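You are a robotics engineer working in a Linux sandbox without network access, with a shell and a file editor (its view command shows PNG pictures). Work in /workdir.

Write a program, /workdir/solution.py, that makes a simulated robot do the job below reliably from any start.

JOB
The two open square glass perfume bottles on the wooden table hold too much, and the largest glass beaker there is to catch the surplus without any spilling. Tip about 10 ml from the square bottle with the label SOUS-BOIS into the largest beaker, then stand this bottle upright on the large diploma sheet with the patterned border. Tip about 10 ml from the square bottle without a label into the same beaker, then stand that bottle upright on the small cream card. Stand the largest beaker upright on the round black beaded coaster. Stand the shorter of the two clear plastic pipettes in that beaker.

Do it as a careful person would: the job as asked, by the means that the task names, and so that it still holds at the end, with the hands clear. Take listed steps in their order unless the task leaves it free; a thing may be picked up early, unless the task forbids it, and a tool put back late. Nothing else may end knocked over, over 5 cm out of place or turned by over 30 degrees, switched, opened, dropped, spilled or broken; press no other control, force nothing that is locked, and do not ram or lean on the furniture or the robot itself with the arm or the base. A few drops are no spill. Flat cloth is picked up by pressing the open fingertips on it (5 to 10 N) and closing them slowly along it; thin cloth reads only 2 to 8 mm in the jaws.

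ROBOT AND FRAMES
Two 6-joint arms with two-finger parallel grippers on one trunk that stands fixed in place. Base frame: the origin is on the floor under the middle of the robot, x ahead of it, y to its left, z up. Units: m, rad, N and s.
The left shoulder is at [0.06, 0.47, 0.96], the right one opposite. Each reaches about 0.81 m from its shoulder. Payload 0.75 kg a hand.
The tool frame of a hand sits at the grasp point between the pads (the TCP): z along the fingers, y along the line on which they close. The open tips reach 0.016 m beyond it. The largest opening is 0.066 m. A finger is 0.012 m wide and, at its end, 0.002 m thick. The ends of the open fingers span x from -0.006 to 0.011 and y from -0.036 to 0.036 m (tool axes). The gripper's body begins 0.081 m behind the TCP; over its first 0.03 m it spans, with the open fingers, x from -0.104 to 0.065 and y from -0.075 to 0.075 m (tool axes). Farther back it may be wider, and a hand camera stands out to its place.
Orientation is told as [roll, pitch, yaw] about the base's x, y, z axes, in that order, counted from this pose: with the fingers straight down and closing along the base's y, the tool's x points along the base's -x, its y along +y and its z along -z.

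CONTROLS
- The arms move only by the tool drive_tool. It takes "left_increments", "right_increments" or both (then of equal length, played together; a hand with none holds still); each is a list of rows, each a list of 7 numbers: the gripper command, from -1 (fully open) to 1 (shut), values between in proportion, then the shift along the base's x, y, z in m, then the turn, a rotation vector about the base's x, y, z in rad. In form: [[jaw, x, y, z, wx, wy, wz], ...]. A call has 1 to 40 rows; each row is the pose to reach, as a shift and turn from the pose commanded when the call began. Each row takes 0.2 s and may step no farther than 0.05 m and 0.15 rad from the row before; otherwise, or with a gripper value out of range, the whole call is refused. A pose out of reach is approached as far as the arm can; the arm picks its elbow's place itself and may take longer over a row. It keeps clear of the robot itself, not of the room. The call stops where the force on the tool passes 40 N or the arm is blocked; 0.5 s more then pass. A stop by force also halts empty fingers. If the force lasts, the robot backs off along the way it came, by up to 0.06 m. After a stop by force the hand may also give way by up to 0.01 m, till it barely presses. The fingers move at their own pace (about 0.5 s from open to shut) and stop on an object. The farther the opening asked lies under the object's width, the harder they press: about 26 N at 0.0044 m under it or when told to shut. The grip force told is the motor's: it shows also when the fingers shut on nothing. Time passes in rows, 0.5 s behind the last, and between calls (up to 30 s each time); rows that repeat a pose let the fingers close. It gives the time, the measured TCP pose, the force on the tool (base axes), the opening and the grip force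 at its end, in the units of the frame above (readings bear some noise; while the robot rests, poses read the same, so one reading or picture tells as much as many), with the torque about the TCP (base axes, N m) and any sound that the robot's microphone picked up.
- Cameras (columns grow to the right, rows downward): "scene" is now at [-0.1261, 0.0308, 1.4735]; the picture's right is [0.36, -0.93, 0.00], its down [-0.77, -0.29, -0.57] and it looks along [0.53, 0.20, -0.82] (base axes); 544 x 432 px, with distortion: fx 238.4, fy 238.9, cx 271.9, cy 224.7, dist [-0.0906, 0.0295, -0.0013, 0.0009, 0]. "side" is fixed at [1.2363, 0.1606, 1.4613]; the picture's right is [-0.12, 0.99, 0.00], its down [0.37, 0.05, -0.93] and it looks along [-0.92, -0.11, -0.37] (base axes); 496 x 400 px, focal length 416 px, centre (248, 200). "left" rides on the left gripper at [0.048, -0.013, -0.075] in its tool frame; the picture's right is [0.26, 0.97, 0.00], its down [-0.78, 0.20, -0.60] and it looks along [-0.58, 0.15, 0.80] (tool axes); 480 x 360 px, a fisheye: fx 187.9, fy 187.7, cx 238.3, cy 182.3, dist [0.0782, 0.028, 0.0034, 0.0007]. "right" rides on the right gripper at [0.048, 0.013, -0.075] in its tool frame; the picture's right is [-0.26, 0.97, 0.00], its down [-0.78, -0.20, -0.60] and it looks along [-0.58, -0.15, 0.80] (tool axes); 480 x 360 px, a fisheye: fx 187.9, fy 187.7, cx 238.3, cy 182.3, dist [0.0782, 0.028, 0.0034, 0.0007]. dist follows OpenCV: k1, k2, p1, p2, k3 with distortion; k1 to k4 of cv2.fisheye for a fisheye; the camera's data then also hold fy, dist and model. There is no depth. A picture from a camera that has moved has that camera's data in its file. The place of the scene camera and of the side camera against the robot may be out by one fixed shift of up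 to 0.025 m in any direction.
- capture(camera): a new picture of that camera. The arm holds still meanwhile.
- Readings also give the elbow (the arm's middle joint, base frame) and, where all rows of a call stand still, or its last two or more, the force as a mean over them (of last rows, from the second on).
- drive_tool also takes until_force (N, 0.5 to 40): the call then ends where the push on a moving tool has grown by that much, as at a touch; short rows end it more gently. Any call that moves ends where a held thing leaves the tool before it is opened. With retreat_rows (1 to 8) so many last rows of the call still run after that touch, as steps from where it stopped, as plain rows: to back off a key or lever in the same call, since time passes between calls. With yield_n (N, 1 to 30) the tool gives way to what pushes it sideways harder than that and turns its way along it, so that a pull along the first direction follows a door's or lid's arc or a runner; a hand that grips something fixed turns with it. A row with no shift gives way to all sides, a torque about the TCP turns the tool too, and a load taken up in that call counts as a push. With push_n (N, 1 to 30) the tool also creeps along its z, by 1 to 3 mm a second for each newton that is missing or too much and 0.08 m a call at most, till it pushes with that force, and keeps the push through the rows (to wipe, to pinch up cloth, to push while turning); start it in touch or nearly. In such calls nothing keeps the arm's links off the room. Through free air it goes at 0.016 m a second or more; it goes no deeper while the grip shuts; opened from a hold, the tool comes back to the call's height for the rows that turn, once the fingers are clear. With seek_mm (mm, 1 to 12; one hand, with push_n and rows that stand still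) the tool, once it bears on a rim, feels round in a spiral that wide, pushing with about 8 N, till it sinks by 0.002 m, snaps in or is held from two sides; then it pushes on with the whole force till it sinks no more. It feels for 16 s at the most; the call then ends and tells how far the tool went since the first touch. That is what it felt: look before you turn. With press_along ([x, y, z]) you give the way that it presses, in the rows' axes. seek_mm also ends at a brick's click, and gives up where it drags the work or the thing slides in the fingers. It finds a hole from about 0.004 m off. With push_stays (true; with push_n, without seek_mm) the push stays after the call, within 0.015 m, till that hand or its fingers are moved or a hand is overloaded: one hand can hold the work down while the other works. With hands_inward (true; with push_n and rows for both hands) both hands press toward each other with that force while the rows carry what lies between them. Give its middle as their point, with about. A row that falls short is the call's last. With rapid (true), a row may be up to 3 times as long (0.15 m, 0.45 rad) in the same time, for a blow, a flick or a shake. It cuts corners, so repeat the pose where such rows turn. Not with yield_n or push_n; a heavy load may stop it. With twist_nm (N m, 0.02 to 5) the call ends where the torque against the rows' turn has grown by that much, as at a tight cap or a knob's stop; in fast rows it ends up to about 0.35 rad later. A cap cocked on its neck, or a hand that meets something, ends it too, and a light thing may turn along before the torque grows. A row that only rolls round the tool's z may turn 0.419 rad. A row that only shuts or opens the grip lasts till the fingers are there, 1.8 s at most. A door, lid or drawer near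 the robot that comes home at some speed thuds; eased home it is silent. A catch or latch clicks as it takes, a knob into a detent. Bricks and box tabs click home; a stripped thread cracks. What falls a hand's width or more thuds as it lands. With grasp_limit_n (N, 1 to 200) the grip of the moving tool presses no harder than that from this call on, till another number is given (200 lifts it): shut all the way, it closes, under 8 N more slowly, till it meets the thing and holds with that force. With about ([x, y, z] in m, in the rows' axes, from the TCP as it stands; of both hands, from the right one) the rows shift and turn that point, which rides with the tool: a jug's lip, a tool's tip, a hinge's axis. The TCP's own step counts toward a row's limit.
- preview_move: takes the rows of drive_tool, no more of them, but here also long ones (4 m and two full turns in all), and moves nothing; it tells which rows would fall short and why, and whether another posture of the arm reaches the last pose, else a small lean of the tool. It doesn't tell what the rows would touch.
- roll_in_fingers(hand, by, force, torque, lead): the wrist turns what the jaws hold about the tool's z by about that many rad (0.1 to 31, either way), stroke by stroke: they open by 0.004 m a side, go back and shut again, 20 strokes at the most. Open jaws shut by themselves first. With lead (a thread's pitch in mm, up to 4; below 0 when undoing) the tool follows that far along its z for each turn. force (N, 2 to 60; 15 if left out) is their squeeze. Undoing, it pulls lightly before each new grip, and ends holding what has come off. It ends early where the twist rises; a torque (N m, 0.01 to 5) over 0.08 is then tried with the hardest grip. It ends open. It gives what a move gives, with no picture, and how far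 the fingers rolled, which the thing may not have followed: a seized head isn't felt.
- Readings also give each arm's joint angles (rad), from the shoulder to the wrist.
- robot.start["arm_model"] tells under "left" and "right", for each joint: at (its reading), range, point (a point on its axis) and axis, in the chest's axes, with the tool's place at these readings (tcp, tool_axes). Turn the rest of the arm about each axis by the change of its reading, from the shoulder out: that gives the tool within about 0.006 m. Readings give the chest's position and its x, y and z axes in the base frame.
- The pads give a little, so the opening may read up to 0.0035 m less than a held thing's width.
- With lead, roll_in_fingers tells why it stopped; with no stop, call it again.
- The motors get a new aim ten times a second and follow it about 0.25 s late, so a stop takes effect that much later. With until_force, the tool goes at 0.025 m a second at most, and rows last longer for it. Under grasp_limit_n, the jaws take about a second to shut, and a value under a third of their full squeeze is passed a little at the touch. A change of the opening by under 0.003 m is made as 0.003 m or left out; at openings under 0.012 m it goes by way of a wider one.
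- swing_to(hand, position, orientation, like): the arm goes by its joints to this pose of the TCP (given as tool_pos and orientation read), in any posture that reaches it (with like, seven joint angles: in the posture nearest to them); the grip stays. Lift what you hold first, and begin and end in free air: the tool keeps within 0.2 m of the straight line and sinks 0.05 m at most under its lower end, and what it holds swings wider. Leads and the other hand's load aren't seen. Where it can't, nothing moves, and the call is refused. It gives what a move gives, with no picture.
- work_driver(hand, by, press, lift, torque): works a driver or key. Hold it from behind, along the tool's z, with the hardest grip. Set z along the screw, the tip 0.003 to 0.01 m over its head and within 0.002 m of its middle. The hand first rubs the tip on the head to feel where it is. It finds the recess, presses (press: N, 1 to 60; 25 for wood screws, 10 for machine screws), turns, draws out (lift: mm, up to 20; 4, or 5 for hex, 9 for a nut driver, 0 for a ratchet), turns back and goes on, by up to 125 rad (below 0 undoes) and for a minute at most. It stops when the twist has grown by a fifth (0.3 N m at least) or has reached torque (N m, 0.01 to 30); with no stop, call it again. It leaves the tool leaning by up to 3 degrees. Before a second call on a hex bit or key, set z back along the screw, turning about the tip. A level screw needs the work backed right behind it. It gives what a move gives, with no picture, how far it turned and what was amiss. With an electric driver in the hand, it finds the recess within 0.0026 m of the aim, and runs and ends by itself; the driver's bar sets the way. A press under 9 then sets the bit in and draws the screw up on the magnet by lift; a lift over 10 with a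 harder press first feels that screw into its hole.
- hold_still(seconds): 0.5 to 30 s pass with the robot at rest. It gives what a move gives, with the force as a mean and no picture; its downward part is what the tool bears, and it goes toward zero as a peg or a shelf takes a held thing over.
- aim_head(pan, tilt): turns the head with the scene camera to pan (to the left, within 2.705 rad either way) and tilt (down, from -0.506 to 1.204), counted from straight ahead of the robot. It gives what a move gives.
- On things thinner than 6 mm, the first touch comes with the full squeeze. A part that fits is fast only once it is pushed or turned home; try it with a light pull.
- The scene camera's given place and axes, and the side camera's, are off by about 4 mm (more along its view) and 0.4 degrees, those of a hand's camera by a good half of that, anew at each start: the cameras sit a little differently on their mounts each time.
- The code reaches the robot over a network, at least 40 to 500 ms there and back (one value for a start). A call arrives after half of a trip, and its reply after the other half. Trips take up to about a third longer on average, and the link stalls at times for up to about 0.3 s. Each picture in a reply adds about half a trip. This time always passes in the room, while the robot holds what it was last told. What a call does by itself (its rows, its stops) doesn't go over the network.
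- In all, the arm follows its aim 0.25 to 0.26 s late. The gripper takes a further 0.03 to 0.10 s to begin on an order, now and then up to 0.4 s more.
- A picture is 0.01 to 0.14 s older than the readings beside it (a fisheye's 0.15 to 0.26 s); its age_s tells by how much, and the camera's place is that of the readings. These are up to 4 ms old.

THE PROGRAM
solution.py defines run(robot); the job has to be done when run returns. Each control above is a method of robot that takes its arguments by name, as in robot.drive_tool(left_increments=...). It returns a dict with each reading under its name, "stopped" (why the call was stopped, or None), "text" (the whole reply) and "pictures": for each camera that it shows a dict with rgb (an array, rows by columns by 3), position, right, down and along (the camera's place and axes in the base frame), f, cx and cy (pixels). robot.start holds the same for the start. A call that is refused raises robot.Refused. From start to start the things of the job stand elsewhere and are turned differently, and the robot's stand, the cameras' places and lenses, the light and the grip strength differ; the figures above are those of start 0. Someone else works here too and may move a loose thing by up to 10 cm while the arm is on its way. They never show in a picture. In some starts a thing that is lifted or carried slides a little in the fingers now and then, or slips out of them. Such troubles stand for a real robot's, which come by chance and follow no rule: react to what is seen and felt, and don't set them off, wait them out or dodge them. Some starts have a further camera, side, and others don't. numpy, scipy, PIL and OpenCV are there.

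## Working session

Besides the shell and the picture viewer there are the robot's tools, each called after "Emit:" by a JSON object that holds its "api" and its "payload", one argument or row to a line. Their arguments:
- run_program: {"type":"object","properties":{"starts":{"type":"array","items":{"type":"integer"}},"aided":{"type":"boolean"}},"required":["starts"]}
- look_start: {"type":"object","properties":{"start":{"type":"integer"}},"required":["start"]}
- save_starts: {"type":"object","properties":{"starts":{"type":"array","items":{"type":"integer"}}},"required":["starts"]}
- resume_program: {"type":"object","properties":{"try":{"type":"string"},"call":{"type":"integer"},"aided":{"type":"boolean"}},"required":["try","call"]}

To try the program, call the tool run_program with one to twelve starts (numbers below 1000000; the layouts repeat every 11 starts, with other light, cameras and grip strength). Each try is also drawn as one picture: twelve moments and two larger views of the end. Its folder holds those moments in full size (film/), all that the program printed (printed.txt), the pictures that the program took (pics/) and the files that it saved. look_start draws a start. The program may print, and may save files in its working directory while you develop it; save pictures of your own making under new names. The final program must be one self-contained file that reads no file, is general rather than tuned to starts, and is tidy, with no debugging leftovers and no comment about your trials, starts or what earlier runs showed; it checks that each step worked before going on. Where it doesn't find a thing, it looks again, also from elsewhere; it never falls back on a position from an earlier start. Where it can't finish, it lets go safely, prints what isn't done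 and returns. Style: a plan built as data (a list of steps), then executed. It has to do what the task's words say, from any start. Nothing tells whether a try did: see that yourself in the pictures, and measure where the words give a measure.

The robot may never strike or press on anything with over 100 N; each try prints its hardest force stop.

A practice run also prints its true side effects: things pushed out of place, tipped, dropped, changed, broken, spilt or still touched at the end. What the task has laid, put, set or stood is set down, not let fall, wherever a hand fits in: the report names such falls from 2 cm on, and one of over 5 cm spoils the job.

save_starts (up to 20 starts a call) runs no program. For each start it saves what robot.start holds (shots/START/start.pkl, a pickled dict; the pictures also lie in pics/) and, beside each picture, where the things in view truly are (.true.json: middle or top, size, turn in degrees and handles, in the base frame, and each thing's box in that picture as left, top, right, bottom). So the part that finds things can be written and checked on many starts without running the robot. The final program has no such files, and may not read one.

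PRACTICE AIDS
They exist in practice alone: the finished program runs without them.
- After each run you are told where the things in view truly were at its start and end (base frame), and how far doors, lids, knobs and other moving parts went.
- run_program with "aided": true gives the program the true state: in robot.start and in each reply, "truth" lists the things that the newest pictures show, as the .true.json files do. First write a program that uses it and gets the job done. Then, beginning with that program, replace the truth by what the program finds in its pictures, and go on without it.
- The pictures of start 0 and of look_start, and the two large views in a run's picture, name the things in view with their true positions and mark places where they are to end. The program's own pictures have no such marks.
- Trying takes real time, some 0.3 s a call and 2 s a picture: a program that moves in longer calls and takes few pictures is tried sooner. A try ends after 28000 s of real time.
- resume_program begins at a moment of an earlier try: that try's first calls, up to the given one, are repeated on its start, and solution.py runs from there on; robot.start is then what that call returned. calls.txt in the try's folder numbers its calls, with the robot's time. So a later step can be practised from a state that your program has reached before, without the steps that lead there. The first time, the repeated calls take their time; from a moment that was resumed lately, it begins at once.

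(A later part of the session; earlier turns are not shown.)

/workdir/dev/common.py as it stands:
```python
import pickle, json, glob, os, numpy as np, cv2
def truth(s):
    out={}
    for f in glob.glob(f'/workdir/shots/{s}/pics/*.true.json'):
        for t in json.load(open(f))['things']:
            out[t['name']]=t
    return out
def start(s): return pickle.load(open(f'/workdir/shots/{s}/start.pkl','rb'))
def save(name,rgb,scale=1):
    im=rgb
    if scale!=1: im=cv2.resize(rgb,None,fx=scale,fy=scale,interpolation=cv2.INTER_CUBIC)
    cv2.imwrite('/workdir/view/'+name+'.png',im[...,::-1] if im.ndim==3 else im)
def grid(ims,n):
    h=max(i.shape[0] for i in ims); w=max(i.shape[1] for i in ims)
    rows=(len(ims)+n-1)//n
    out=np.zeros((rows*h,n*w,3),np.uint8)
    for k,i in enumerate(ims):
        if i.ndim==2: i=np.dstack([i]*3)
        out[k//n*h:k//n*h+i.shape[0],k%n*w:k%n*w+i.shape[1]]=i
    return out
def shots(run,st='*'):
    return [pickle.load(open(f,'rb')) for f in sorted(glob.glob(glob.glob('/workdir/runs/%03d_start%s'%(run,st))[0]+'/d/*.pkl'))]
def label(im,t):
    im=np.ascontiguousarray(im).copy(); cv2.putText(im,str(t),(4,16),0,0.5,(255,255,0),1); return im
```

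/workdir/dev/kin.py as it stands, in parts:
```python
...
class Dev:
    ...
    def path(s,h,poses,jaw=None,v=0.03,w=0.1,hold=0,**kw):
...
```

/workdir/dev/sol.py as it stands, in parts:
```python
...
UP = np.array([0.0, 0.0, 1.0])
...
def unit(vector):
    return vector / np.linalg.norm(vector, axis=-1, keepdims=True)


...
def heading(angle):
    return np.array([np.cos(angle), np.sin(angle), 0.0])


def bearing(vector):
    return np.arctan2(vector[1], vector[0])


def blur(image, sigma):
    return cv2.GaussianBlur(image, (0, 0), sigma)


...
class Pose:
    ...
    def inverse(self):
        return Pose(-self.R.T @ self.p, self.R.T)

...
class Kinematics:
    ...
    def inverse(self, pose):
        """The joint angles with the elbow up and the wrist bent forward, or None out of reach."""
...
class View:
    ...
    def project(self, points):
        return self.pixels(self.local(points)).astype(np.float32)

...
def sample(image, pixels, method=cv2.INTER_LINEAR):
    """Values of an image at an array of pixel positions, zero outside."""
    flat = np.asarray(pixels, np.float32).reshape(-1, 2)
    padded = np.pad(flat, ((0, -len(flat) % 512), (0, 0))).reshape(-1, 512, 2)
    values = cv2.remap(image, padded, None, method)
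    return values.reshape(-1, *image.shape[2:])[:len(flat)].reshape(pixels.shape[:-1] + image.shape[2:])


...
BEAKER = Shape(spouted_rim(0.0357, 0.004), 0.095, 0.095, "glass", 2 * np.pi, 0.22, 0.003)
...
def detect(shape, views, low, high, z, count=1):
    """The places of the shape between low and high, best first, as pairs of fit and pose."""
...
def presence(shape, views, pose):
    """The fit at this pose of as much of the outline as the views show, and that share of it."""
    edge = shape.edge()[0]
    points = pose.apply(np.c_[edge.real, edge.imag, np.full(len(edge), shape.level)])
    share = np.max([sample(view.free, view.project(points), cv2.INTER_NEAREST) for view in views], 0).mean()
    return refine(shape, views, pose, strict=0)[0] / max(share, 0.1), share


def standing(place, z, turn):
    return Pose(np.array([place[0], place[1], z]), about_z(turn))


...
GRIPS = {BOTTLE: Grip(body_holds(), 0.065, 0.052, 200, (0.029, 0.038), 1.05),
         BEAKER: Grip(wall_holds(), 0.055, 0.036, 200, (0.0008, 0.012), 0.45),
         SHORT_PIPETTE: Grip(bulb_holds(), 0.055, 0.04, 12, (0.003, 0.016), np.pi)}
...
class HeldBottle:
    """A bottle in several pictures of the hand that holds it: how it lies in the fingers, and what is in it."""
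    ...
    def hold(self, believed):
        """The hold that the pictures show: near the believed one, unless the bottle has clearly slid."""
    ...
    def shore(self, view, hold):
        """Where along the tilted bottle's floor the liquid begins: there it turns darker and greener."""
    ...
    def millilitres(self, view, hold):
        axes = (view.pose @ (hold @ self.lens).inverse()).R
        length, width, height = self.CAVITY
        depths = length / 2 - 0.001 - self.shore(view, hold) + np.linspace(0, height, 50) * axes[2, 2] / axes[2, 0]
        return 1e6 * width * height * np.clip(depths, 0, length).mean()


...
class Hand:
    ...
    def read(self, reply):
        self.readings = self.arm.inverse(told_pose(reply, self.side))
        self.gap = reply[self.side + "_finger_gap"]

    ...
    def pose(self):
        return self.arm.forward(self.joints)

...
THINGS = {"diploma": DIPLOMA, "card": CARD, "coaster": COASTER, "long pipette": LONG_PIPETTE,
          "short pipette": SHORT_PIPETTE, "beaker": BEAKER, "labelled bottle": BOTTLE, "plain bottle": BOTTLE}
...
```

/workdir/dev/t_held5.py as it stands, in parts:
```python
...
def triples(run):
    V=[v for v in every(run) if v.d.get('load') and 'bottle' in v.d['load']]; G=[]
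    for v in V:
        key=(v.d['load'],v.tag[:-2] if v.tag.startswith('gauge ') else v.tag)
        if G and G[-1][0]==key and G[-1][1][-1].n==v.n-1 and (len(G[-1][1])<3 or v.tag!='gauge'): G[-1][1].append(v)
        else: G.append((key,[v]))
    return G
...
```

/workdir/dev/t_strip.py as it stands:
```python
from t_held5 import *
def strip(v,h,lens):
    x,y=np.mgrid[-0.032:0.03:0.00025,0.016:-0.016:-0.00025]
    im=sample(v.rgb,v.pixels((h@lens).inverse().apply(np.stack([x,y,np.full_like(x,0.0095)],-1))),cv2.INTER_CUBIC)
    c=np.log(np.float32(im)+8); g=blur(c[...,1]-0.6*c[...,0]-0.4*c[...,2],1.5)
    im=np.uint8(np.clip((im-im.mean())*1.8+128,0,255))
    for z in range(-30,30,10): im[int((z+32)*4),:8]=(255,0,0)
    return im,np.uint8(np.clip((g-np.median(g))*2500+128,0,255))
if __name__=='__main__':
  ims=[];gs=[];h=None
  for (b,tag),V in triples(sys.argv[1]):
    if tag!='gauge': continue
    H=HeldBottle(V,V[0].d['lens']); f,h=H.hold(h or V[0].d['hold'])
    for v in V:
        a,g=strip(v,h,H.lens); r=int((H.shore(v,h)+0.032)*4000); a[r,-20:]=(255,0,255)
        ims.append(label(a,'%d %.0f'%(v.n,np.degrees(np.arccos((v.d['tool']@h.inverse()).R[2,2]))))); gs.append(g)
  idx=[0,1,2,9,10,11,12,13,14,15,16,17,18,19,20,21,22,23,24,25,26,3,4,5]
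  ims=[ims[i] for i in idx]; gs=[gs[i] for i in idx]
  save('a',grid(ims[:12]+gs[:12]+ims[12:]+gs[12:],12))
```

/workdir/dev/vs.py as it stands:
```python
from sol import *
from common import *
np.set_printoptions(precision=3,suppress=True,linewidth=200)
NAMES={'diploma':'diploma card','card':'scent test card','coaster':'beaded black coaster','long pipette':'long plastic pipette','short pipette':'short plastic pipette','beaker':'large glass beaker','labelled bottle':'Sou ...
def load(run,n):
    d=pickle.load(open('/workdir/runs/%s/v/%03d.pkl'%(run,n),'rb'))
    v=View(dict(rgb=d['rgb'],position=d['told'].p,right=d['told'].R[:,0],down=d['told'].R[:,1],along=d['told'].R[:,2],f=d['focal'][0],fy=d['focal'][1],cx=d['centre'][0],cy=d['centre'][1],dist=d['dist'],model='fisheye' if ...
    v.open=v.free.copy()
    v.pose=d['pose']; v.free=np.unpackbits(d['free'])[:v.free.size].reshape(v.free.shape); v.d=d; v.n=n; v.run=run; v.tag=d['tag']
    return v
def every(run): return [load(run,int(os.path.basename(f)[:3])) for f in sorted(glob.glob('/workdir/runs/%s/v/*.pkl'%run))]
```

```bash
cd /workdir/dev; export OMP_NUM_THREADS=1 OPENBLAS_NUM_THREADS=1; cat > t_g2.py <<'E'
from t_strip import *
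import re
D=[]
for run in sorted(os.path.basename(p) for p in glob.glob('/workdir/runs/01[0-3]_start*'))+['009_start3']:
  if not glob.glob('/workdir/runs/%s/v/*'%run): continue
  R=[float(x) for x in re.findall(r'reached ([\d.]+)',open('/workdir/runs/%s/log.txt'%run).read())]
  for (b,tag),V in triples(run):
    if not tag.startswith('gauge') or len(V)<3: continue
    V=V[:3]
    H=HeldBottle(V,V[0].d['lens']); f,h=H.hold(V[0].d['hold'])
    D.append(dict(run=run,b=b,ns=[v.n for v in V],hold=h,fit=f,calls=[v.d['call'] for v in V]))
pickle.dump(D,open('cache/gauges.pkl','wb')); print(len(D))
ims=[]
for g in D:
    if g['run'] in('013_start10',) or (g['run']=='013_start6' and 'plain' in g['b']) or (g['run']=='013_start5' and 'lab' in g['b']):
        V=[load(g['run'],n) for n in g['ns']]; H=HeldBottle(V,V[0].d['lens']); h=g['hold']
        for v in V:
            a,_=strip(v,h,H.lens); r=int((H.shore(v,h)+0.032)*4000); a[r,-20:]=(255,0,255)
            ims.append(label(a,'%d %.0f'%(v.n,H.millilitres(v,h))))
save('a',grid(ims,12))
E
python t_g2.py
```

```text
50
```

View /workdir/view/a.png

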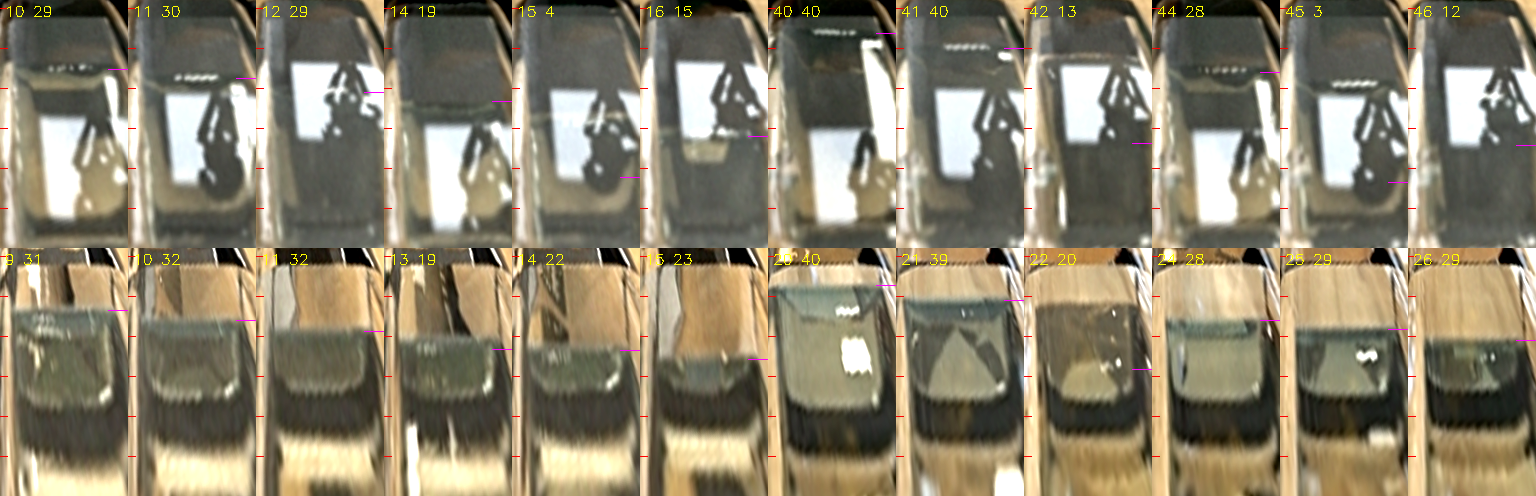

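```bash
cd /workdir/dev; export OMP_NUM_THREADS=1 OPENBLAS_NUM_THREADS=1; cat > t_g3.py <<'E'
from t_strip import *
import re
from scipy.optimize import least_squares
D=pickle.load(open('cache/gauges.pkl','rb')); rows=[]
for k,g in enumerate(D):
    V=[load(g['run'],n) for n in g['ns']]; H=HeldBottle(V,V[0].d['lens']); h=g['hold']
    txt=open('/workdir/runs/%s/log.txt'%g['run']).read()
    R=[(int(c),float(x)) for c,x in re.findall(r'\[ *(\d+)[^\]]*\] +reached ([\d.]+)',txt)]
    R=[x for c,x in R if g['calls'][0]-6<c<g['calls'][0]]
    ml=[H.millilitres(v,h) for v in V]
    if g['run']=='013_start10' or g['run']=='009_start3': continue
    for v,m in zip(V,ml):
        if abs(m-np.median(ml))>2.2: continue
        eye=(h@H.lens).p; ax=(v.pose@(h@H.lens).inverse()).R; x=H.shore(v,h)
        rows.append((k,x,eye[0],eye[2],ax[2,2]/ax[2,0],R[0] if R else np.nan,np.degrees(np.arctan2(-h.R[2,2],-h.R[2,0])),m))
pickle.dump((D,np.array(rows)),open('cache/gauge_rows.pkl','wb'))
E
python t_g3.py; cat > t_g4.py <<'E'
from vs import *
from scipy.optimize import least_squares
D,rows=pickle.load(open('cache/gauge_rows.pkl','rb'))
K,X,EX,EZ,COT,TH,AL,M=rows.T; K=K.astype(int)
def vol(F,dx,W,Hh=0.0445,L=0.054):
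    xs=EX+(X-EX)*(EZ-F)/(EZ-0.0095)+dx
    d=(L/2-0.001-xs)[:,None]+np.linspace(0,Hh,50)*COT[:,None]
    return 1e6*W*Hh*np.clip(d,0,L).mean(1)
def res(p,show=False):
    V=vol(p[0]/1000,p[1]/1000,p[2]/1000,p[5]/1000); r=[]; mean={k:V[K==k].mean() for k in set(K)}
    r+=list((V-np.array([mean[k] for k in K]))/0.4)
    for k in mean:
        th=TH[K==k][0]
        if th==th: r.append((mean[k]-(p[3]-p[4]*(th-100)))/0.6)
        if show: print(D[k]['run'],D[k]['b'][:3],'a %.0f'%AL[K==k][0],np.round(V[K==k],1),'old %.1f'%M[K==k].mean(),'' if th!=th else 'th %.1f res %.1f poured %.1f'%(th,r[-1]*0.6,mean[k-1]-mean[k]))
    for run,t in (('011_start3',9),('012_start0',10)):
        ks=[k for k in mean if D[k]['run']==run]; r.append((mean[ks[0]]-mean[ks[1]]-t)/0.4)
    r+=[(p[5]-44.5)/1.5,(p[2]-29)/3]
    return np.array(r)
p0=np.array([9.5,0,29,24.8,0.89,44.5]); print(np.sum(res(p0)**2))
s=least_squares(res,p0); print(s.x,2*s.cost,len(s.fun)); res(s.x,True)
E
python t_g4.py
```

```text
319.42853380451675
[ 8.45   1.781 22.068 14.7    0.632 46.915] 118.5808969447235 130
010_start3 lab a 35 [20.5 20.5 21.2] old 32.2 
010_start3 lab a 35 [12.7 13.1 13.2] old 22.5 th 102.1 res -0.4 poured 7.7
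011_start3 lab a 35 [20.6 20.5 20.8] old 32.2 
011_start3 lab a 35 [12.4 12.8 13.4] old 22.3 th 102.0 res -0.6 poured 7.8
012_start0 lab a 70 [22.1 21.6 20.9] old 31.2 
012_start0 lab a 70 [12.4 12.  11.4] old 18.8 th 103.2 res -0.7 poured 9.6
013_start0 lab a 70 [22.1 21.9 21.4] old 31.4 
013_start0 lab a 70 [13.8 13.1 12.8] old 20.5 th 101.7 res -0.4 poured 8.6
013_start0 pla a 65 [25.  25.1 24.8] old 35.6 
013_start0 pla a 65 [25.4 25.2 24.9] old 35.7 
013_start0 pla a 65 [25.6 25.5 25.1] old 36.0 
013_start0 pla a 65 [17.5 17.4 17. ] old 26.0 th 97.2 res 0.8 poured 8.1
013_start1 lab a 49 [22.2 22.2 21.7] old 32.7 
013_start1 lab a 49 [15.6 15.2 15.6] old 24.5 th 101.3 res 1.6 poured 6.6
013_start1 lab a 49 [14.6 14.4 14.5] old 23.2 th 102.5 res 1.3 poured 1.0
013_start3 lab a 35 [20.1 20.5 21. ] old 32.1 
013_start3 lab a 35 [12.7 13.3 13.5] old 22.8 th 102.3 res -0.1 poured 7.4
013_start3 pla a 40 [21.  21.1 21.6] old 32.5 
013_start3 pla a 40 [12.4 13.  13. ] old 21.8 th 101.8 res -0.8 poured 8.4
013_start4 lab a 70 [23.2 22.6 21.6] old 32.2 
013_start4 lab a 70 [15.7 15.  14.1] old 22.8 th 100.8 res 0.7 poured 7.5
013_start4 pla a 70 [26.  25.4 24.8] old 35.8 
013_start4 pla a 70 [16.6 15.8 15.3] old 24.0 th 97.1 res -0.7 poured 9.5
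013_start5 lab a 35 [19.8 20.4 20.5] old 31.8 
013_start5 lab a 36 [12.5 13.3] old 22.7 th 102.2 res -0.4 poured 7.3
013_start5 pla a 35 [25.  25.3 25.5] old 37.7 
013_start5 pla a 35 [16.2 16.5 16.3] old 26.8 th 96.2 res -0.8 poured 8.9
013_start6 lab a 45 [21.5 21.6 21.8] old 32.5 
013_start6 lab a 45 [13.4 13.8 13.8] old 22.4 th 101.5 res -0.1 poured 8.0
013_start6 pla a 40 [27.  26.7] old 39.3 
013_start6 pla a 40 [17.7 18.  18.8] old 28.7 th 94.7 res 0.1 poured 8.7
013_start7 lab a 40 [20.8 21.  21.3] old 32.1 
013_start7 lab a 41 [13.6 13.9 13.9] old 22.9 th 101.8 res 0.2 poured 7.3
013_start7 pla a 40 [28.3 28.  27.8] old 40.2 
013_start7 pla a 40 [18.9 18.9 19.5] old 29.4 th 93.2 res 0.1 poured 8.9
013_start8 lab a 69 [23.4 22.7 22. ] old 32.6 
013_start9 lab a 69 [20.4 20.6 20.2] old 29.8 
```

```bash
cd /workdir/dev; export OMP_NUM_THREADS=1 OPENBLAS_NUM_THREADS=1; cat > t_v1.py <<'E'
from vs import *
import sys
rng=np.random.default_rng(1); rows=[]
SH={k:THINGS[k] for k in THINGS}
for run in sys.argv[2:]:
    V=every(run); off=None
    for a,b in zip(V,V[1:]):
        if a.tag!='inspect' or b.tag!='head': continue
        tr={**a.d['truth'],**b.d['truth']}; th=a.d['things']
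        if off is None: off=np.median([np.array(tr[NAMES[n]]['centre'])[:2]-th[n].p[:2] for n in('card','coaster','diploma','beaker','plain bottle','labelled bottle') if NAMES[n] in tr],0)
        for n,pose in th.items():
            if n==a.d['load'] or NAMES[n] not in tr or pose.R[2,2]<0.95 or n=='long pipette': continue
            dist=np.linalg.norm((pose.p-a.pose.p)[:2])
            if dist>0.33: continue
            true=np.array(tr[NAMES[n]]['centre'])[:2]-off; e=np.linalg.norm(true-pose.p[:2])
            f,sh=presence(SH[n],[a,b],pose); sha=presence(SH[n],[a],pose)[1]
            f2,p2=detect(SH[n],[a,b],pose.p[:2]-0.012,pose.p[:2]+0.012,pose.p[2])[0] if SH[n] in GRIPS else (0,pose)
            f3=presence(SH[n],[a,b],p2)[0]
            neg=[]
            for _ in range(3):
                q=standing(pose.p+rng.uniform(0.025,0.1)*heading(rng.uniform(0,6.3)),pose.p[2],bearing(pose.R[:,0])); neg.append(presence(SH[n],[a,b],q))
            rows.append(dict(run=run,n=a.n,name=n,dist=dist,e=e,f=f,sh=sh,sha=sha,f2=f2,f3=f3,move=np.linalg.norm(p2.p-pose.p),e2=np.linalg.norm(true-p2.p[:2]),neg=neg,z=pose.p[2]-a.d['z'],load=a.d['load']))
pickle.dump(rows,open('cache/pres_%s.pkl'%sys.argv[1],'wb'))
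E
(python t_v1.py a 013_start{0,1,3,4,5} &  python t_v1.py b 013_start{6,7,8,9,10}; wait); cat > t_v2.py <<'E'
from vs import *
R=sum([pickle.load(open('cache/pres_%s.pkl'%k,'rb')) for k in 'ab'],[])
for name in ('bottle','beaker','short pipette','coaster','card','diploma'):
  for lo,hi in ((0.2,0.6),(0.6,0.9),(0.9,1.1)):
    r=[x for x in R if name in x['name']]
    pos=[x['f'] for x in r if lo<x['sh']<=hi and x['e']<0.004]; neg=[f for x in r for f,s in x['neg'] if lo<s<=hi]
    if pos and neg: print(name,lo,len(pos),np.percentile(pos,[0,3,10,50]),'neg',len(neg),np.percentile(neg,[50,80,90,97,100]))
for name in ('bottle','beaker','short pipette'):
    r=[x for x in R if name in x['name'] and x['sha']>0.9 and x['dist']<0.18]
    print(name,len(r),'believed err',np.percentile([x['e']*1000 for x in r],[50,80,95,100]),'refit err',np.percentile([x['e2']*1000 for x in r],[50,80,95,100]))
    for x in r:
        if x['e2']>0.004 or x['e']>0.004: print('   ',x['run'],x['n'],x['name'],'d %.2f e %.1f e2 %.1f move %.1f f %.2f f3 %.2f strict %.2f z %.3f'%(x['dist'],x['e']*1000,x['e2']*1000,x['move']*1000,x['f'],x['f3'],x['f2'],x['z']),x['load'])
E
python t_v2.py
```

```text
bottle 0.2 8 [0.174 0.175 0.177 0.26 ] neg 9 [0.096 0.19  0.217 0.277 0.303]
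bottle 0.6 7 [0.203 0.228 0.286 0.407] neg 24 [0.148 0.25  0.288 0.336 0.426]
bottle 0.9 141 [0.224 0.302 0.339 0.459] neg 441 [0.078 0.151 0.193 0.253 0.379]
beaker 0.2 8 [0.535 0.536 0.538 0.612] neg 38 [0.068 0.154 0.178 0.233 0.297]
beaker 0.6 13 [0.412 0.417 0.426 0.537] neg 60 [0.049 0.1   0.121 0.163 0.183]
beaker 0.9 74 [0.349 0.359 0.415 0.505] neg 216 [0.05  0.1   0.134 0.167 0.201]
short pipette 0.2 2 [0.614 0.622 0.641 0.751] neg 25 [0.212 0.319 0.422 0.6   0.844]
short pipette 0.6 8 [0.668 0.688 0.735 0.784] neg 23 [0.114 0.154 0.237 0.436 0.688]
short pipette 0.9 85 [0.586 0.625 0.669 0.828] neg 251 [0.099 0.182 0.296 0.493 0.655]
coaster 0.2 1 [0.855 0.855 0.855 0.855] neg 6 [0.131 0.262 0.387 0.474 0.512]
coaster 0.6 6 [0.785 0.786 0.787 0.797] neg 30 [0.117 0.192 0.21  0.324 0.401]
coaster 0.9 121 [0.605 0.654 0.723 0.806] neg 348 [0.113 0.207 0.265 0.358 0.594]
card 0.2 4 [0.891 0.892 0.892 0.902] neg 22 [0.108 0.291 0.299 0.416 0.426]
card 0.6 13 [0.427 0.428 0.441 0.867] neg 45 [0.105 0.175 0.246 0.344 0.371]
card 0.9 100 [0.461 0.572 0.63  0.784] neg 276 [0.07  0.151 0.228 0.338 0.448]
diploma 0.6 6 [0.786 0.788 0.794 0.832] neg 22 [0.08  0.252 0.319 0.435 0.563]
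diploma 0.9 62 [0.705 0.763 0.783 0.839] neg 177 [0.063 0.154 0.282 0.381 0.487]
bottle 57 believed err [1.755 2.146 3.33  9.432] refit err [1.803 2.748 3.625 9.991]
    013_start4 13 labelled bottle d 0.11 e 4.7 e2 3.3 move 1.6 f 0.68 f3 0.67 strict 0.62 z 0.001 None
    013_start9 4 labelled bottle d 0.11 e 1.7 e2 4.2 move 5.9 f 0.59 f3 0.63 strict 0.57 z 0.000 None
    013_start10 29 plain bottle d 0.11 e 9.4 e2 1.8 move 7.6 f 0.38 f3 0.62 strict 0.52 z 0.000 None
    013_start10 55 plain bottle d 0.18 e 2.6 e2 10.0 move 8.9 f 0.39 f3 0.31 strict 0.23 z 0.001 None
beaker 48 believed err [ 1.768  2.648  4.848 25.402] refit err [1.489 2.251 3.33  5.523]
    013_start3 34 beaker d 0.07 e 4.9 e2 0.9 move 5.7 f 0.50 f3 0.49 strict 0.42 z 0.007 None
    013_start3 40 beaker d 0.05 e 5.6 e2 0.9 move 6.1 f 0.52 f3 0.62 strict 0.57 z 0.007 None
    013_start6 35 beaker d 0.08 e 4.0 e2 1.4 move 3.0 f 0.56 f3 0.59 strict 0.47 z 0.007 None
    013_start6 39 beaker d 0.16 e 4.0 e2 2.5 move 2.5 f 0.49 f3 0.49 strict 0.41 z 0.007 short pipette
    013_start6 41 beaker d 0.05 e 4.7 e2 1.8 move 6.0 f 0.45 f3 0.58 strict 0.50 z 0.007 None
    013_start7 44 beaker d 0.05 e 4.1 e2 1.5 move 5.5 f 0.49 f3 0.60 strict 0.54 z 0.007 None
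    013_start9 18 beaker d 0.09 e 25.4 e2 5.5 move 20.9 f 0.06 f3 0.38 strict 0.21 z 0.000 labelled bottle
short pipette 31 believed err [ 1.581  2.264  3.437 13.5  ] refit err [ 1.414  2.062  5.772 12.752]
    013_start5 18 short pipette d 0.15 e 1.6 e2 6.5 move 5.0 f 0.61 f3 0.61 strict 0.52 z 0.000 None
    013_start5 41 short pipette d 0.15 e 1.6 e2 5.0 move 3.5 f 0.63 f3 0.64 strict 0.52 z 0.000 None
    013_start8 2 short pipette d 0.11 e 4.6 e2 5.0 move 0.7 f 0.78 f3 0.78 strict 0.68 z 0.000 labelled bottle
    013_start9 18 short pipette d 0.10 e 13.5 e2 1.4 move 12.5 f 0.06 f3 0.60 strict 0.47 z 0.000 labelled bottle
    013_start10 49 short pipette d 0.14 e 2.3 e2 12.8 move 15.0 f 0.73 f3 0.69 strict 0.57 z 0.000 None
```

```bash
cd /workdir/runs; awk '$2>=130 && $2<=158' 013_start10/log.txt | grep -E "look|slide|took|set |plain" | sed -E 's/ +/ /g' | cut -c1-170; for s in 0 1 3 4 5 6 7 8 9 10; do echo "== $s: $(grep -E 'held err' 013_start$s/log.txt | sed -E 's/.*held err (\[[^]]*\]) tilt ([0-9.]+) true ([0-9]+).*/\1 \2 \3/; s/\. / /g; s/\.\]/]/' | awk '{t=$(NF-1)-$NF; $NF=""; $(NF-1)=""; gsub(/ +/," "); if($0!=p) printf "%s%.0f ", $0, t; p=$0}' | sed -E 's/\[ /[/g; s/\] /]/g' | cut -c1-420)"; done
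```

```text
[ 131 342 1462] look 23 left [0.331 0.414 1.103] 
[ 132 342 1467] presence ['plain bottle'] fit 0.37 share 1.00 off [-4. -0.]
[ 132 342 1467] STEP Step(action='pour', thing='plain bottle', target='beaker', millilitres=10)
[ 132 342 1467] take plain bottle
[ 134 351 1493] look 25 left [0.393 0.251 1.102] 
[ 135 351 1497] presence ['plain bottle'] fit 0.59 share 1.00 off [-4. -0.]
[ 138 357 1512] slide left False [-0.7 -0.1 -1. ] [-0.1 0.1 -0.3] F [12. -4. -0.]
[ 139 360 1521] slide left [1. 1.1 3.9] [-0. -0.8 0.3] F [2. 0. 6.]
[ 140 361 1525] slide left True [-0.8 -0.5 -1.1] [-0.1 0.3 -0.1] F [-5. 2. 2.]
[ 142 365 1542] slide left [ 1.2 -1.4 -5.1] [-0. 1.1 0.2] F [ 2. -2. -10.]
[ 142 365 1542] took with left pitch 50 gap 0.0336 [0.001 0. 0.037]
[ 142 365 1542] relaying plain bottle
[ 144 374 1581] look 27 left [0.305 0.032 1.115] held err [-4. -2. 0.] tilt 12.0 true 12 yaw -15 true 165.0 gap 0.0336
[ 147 381 1612] slide left True [1. 0.3 0.9] [0.2 0.1 0.3] F [ 0. -3. 5.]
[ 148 382 1617] slide left True [1.4 0.6 2.3] [ 0.1 -0.1 0.4] F [ 2. -8. 2.]
[ 149 383 1622] slide left True [ 1.5 -0. 4.9] [-0.2 -0.2 0.4] F [ 2. -8. 4.]
[ 151 389 1655] slide left [ 3.4 -0.7 -8.8] [ 1.1 -0.2 0.7] F [ 3. -12. -4.]
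[ 151 389 1655] set [('short pipette', array([ 0.394, -0.049, 0.939]), -1), ('beaker', array([ 0.381, -0.002, 0.939]), -90), ('labelled bottle', array([0.365, 0.412, 0.94
[ 151 389 1655] take plain bottle
[ 154 399 1713] look 29 right [ 0.275 -0.101 1.101] 
[ 155 399 1717] presence ['plain bottle'] fit 0.38 share 1.00 off [6. 2.]
[ 155 399 1717] find plain bottle
[ 158 414 1787] look 31 right [ 0.238 -0.151 1.12 ] 
== 0: [-0 -4 2]0 [-1 -5 2]0 [-0 -5 2]-0 [-0 -4 1]0 [0 -4 0]0 [0 -4 1]1 [1 -6 1]-1 [-0 -2 -1]-0 [-2 -3 -1]0 [-1 -3 -2]0 [-2 -3 -2]0 [1 -4 1]1 [0 -5 0]0 [-0 -4 -1]-0 [2 -5 0]0 [0 -4 1]-0 [-1 -5 0]-0 [-1 -5 1]0 [-1 -5 0]0 [1 -4 0]-0 [-0 -5 0]0 [-0 -5 -1]-1 [1 -4 -0]-0 [0 -6 0]0 [0 -5 -0]0 [0 -5 0]-0 [0 -5 -0]1 [0 -6 -0]0 [-0 -6 -0]0 [-1 -6 -1]0 [-3 -1 2]-2 [1 -3 -1]2 
== 1: [-1 -2 -1]0 [-2 -3 -1]0 [-2 -2 -1]-0 [1 -3 -1]2 [1 -3 -2]1 [1 -3 -1]2 [1 -4 -1]1 
== 3: [1 -2 1]0 [0 -3 2]-0 [1 -3 1]-0 [0 -4 1]-1 [0 -4 0]0 [1 -3 1]-0 [0 -3 -1]0 [-0 -3 -0]-0 [-0 -3 -1]0 [-1 -3 -0]0 [1 -4 1]-0 [1 -4 0]0 [1 -4 1]0 [2 -3 1]-1 [-2 -4 -2]0 [2 -2 -0]2 
== 4: [2 -1 2]1 [2 -3 0]1 [3 -2 1]1 [2 -3 1]1 [1 -2 -2]2 [1 -1 -1]2 [2 -2 -2]2 [8 -2 -3]-1 [1 -1 1]0 [2 -2 -0]0 [2 -3 -1]1 [2 -2 -0]1 [1 -1 -2]0 [0 -1 -2]1 [0 -2 -2]1 [4 -4 -3]1 [1 2 -1]-2 [3 -1 -2]2 
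== 5: [1 2 -1]0 [-0 2 1]0 [-1 2 0]0 [-0 2 -0]0 [-1 2 -1]0 [-1 3 -2]-1 [-1 2 -2]-1 [1 3 -0]-1 [0 2 -1]-0 [3 1 -0]-0 [0 0 1]1 [-0 1 1]-0 [-1 2 1]0 [-1 2 0]0 [-1 2 -0]0 [-1 3 0]0 [-1 3 -1]0 [1 2 -0]-0 [0 3 -0]-0 [-2 2 1]0 [1 3 1]0 [0 3 0]0 [1 3 -0]0 [1 3 -1]0 [2 3 -0]0 
== 6: [6 -1 -2]-0 [7 -0 -2]0 [7 -0 -3]-1 [7 -1 -3]0 [10 -0 -1]-0 [10 0 -1]-1 [10 -1 -1]-1 [6 -1 -3]0 [8 -1 -1]-1 [8 -1 -0]-0 [8 -0 -1]-0 [10 -0 -1]0 [10 -1 -1]0 [10 -0 -1]-1 [7 0 -2]0 [5 1 -1]-1 [9 0 1]-1 
== 7: [5 -0 1]-0 [6 2 1]0 [6 1 2]-0 [8 2 1]-0 [7 2 0]-0 [5 -1 -1]0 [6 1 0]-1 [6 2 1]-1 [5 2 1]-0 [5 1 1]-0 [8 2 1]0 [7 2 1]-1 [8 3 1]-1 [4 3 0]-0 [2 1 -0]0 [5 0 -0]2 
== 8: [6 3 -5]1 [7 5 -6]1 [9 5 -7]1 
== 9: [3 -1 -6]2 [-0 -3 -4]-0 [0 -2 -5]-0 [0 -1 -5]-0 [-1 -0 1]0 [-0 -1 0]0 [0 -2 -5]0 [2 4 -8]2 [3 -1 -9]-1 [-3 1 -10]-2 [0 -2 -10]-2 [4 7 -14]0 [6 0 -15]-0 [2 -3 -17]0 [0 5 -15]-0 
== 10: [-2 -2 -0]0 [-4 -3 0]-0 [-5 -2 -2]0 [-5 -3 -2]0 [-5 -2 -2]-0 [-5 -1 0]0 [-6 0 -1]1 [-4 0 1]1 [-7 -1 3]0 [-4 -2 0]0 [-4 -0 0]0 [-4 0 -0]-0 [-4 -0 -1]0 [-6 1 1]0 [-6 0 0]0 [-6 -0 -1]1 [-5 0 1]1 [-6 -1 3]0 [-6 -1 5]-3 [-2 2 -0]2 [-3 1 0]2 [-2 1 0]2 [-2 1 -1]2 [-2 -1 1]2 
```

```bash
cd /workdir/dev; export OMP_NUM_THREADS=1 OPENBLAS_NUM_THREADS=1; cat > t_p2.py <<'E'
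from vs import *
ims=[]; out={}
for s in (0,3,4,5,6,7,10):
    run='013_start%d'%s; V=[v for v in every(run) if v.d['things']['short pipette'].R[2,2]<0.95]
    out[run]=[(v.n,v.tag) for v in V]
    sel=[V[0],V[1],V[-2],V[-1]]
    for v in sel:
        b=v.d['things']['beaker'].p; c=v.project(b+0.08*UP).astype(int); r=110 if v.fisheye else 45
        im=np.pad(v.rgb,((r,r),(r,r),(0,0)))[c[1]:c[1]+2*r,c[0]:c[0]+2*r]
        ims.append(label(cv2.resize(im,(220,220),interpolation=cv2.INTER_CUBIC),'%d %d'%(s,v.n)))
    t=V[-1].d['truth']['short plastic pipette']; P=V[0].d['things']['short pipette']; b=V[-1].d['truth']['large glass beaker']['centre']
    print(s,np.array(t['centre'])-b,t['tilt'],t['yaw'],'believed',P.p-V[0].d['things']['beaker'].p,P.R[:,0])
save('a',grid(ims,8))
E
python t_p2.py
```

```text
0 [-0.006 -0.011  0.022] 33 -11.0 believed [-0.012 -0.017  0.074] [ 0.195  0.337 -0.921]
3 [0.012 0.001 0.022] 33 94.0 believed [ 0.017 -0.003  0.074] [-0.389  0.    -0.921]
4 [-0.006 -0.011  0.023] 32 1.0 believed [-0.011 -0.021  0.074] [ 0.101  0.376 -0.921]
5 [-0.007 -0.012  0.023] 32 2.0 believed [-0.01  -0.021  0.074] [ 0.101  0.376 -0.921]
6 [ 0.012 -0.005  0.023] 32 94.0 believed [ 0.018 -0.006  0.074] [-0.376  0.101 -0.921]
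7 [ 0.012 -0.005  0.023] 32 88.0 believed [ 0.018 -0.008  0.074] [-0.376  0.101 -0.921]
10 [ 0.    -0.012  0.022] 33 11.0 believed [-0.003 -0.017  0.074] [ 0.     0.389 -0.921]
```

View /workdir/view/a.png

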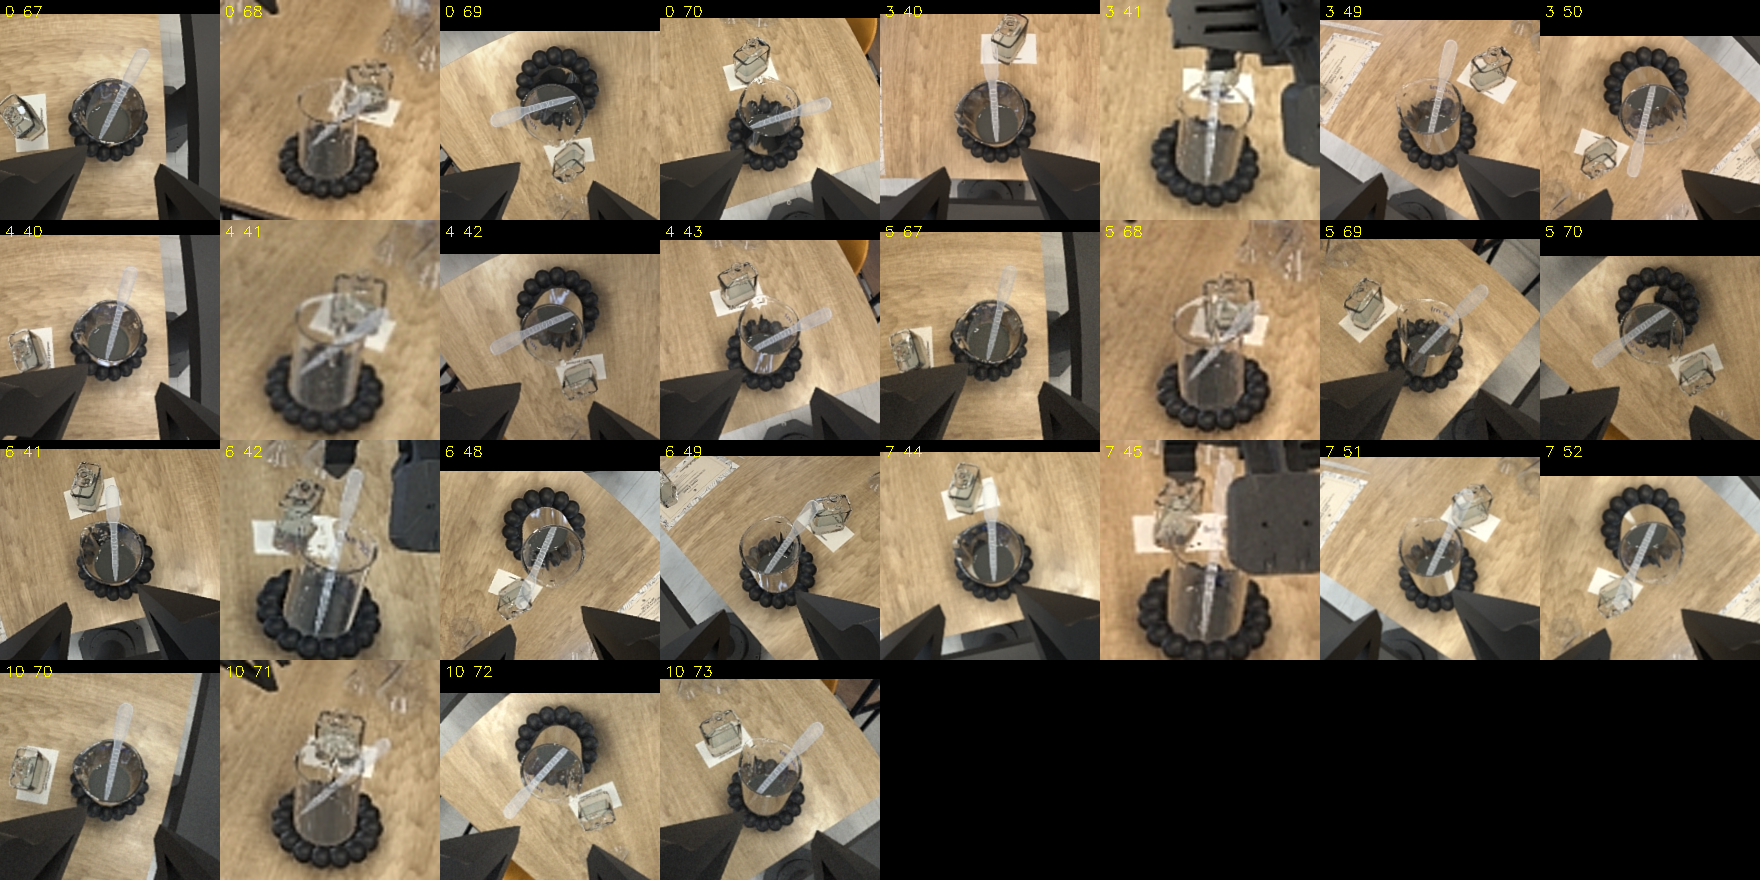

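```bash
cd /workdir/dev; export OMP_NUM_THREADS=1 OPENBLAS_NUM_THREADS=1; cat > t_p3.py <<'E'
from vs import *
def streak(view, beaker):
    blue, best = blur(view.channels[..., 2], 1.0), 0
    for azimuth, skew in itertools.product(np.radians(np.arange(0, 360, 4)), np.linspace(-0.4, 0.4, 7)):
        tip, rim = BEAKER.floor * UP - 0.032 * heading(azimuth + skew), BEAKER.height * UP + 0.03 * heading(azimuth)
        line = beaker.p + np.linspace(tip + 0.3 * (rim - tip), tip + 1.35 * (rim - tip), 30)
        aside = 0.011 * unit(np.cross(rim - tip, line - view.pose.p))
        left, middle, right = sample(blue, view.project(np.array([line - aside, line, line + aside])))
        best = max(best, np.median(middle - np.maximum(left, right)))
    return best
for s in (0,3,4,5,6,7,10):
    run='013_start%d'%s; pos=[];neg=[]
    for v in every(run):
        b=v.d['things']['beaker']
        if not v.fisheye or b.p[2]<v.d['z']+0.003 or v.d['load']: continue
        if np.linalg.norm((v.pose.p-b.p)[:2])>0.2 or presence(BEAKER,[v],b)[1]<0.8: continue
        (pos if v.d['things']['short pipette'].R[2,2]<0.95 else neg).append(streak(v,b))
    print(s,np.round(pos,2),np.round(neg,2))
E
time python t_p3.py
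```

```text
0 [0.69 0.82 0.85] [0.09]
3 [0.79 0.89 0.95 0.72 1.1  0.74 0.78 0.77] [0.01]
4 [0.69 0.85 0.81] [0. 0.]
5 [0.7  0.69 0.8 ] [0.01]
6 [0.84 0.95 1.   0.71 0.78] [0.03]
7 [0.82 0.77 0.43 0.89 0.7  0.71] [0.01]
10 [0.7  0.78 0.8 ] [0.   0.02]
real	0m14.806s
user	0m13.948s
sys	0m0.829s
```

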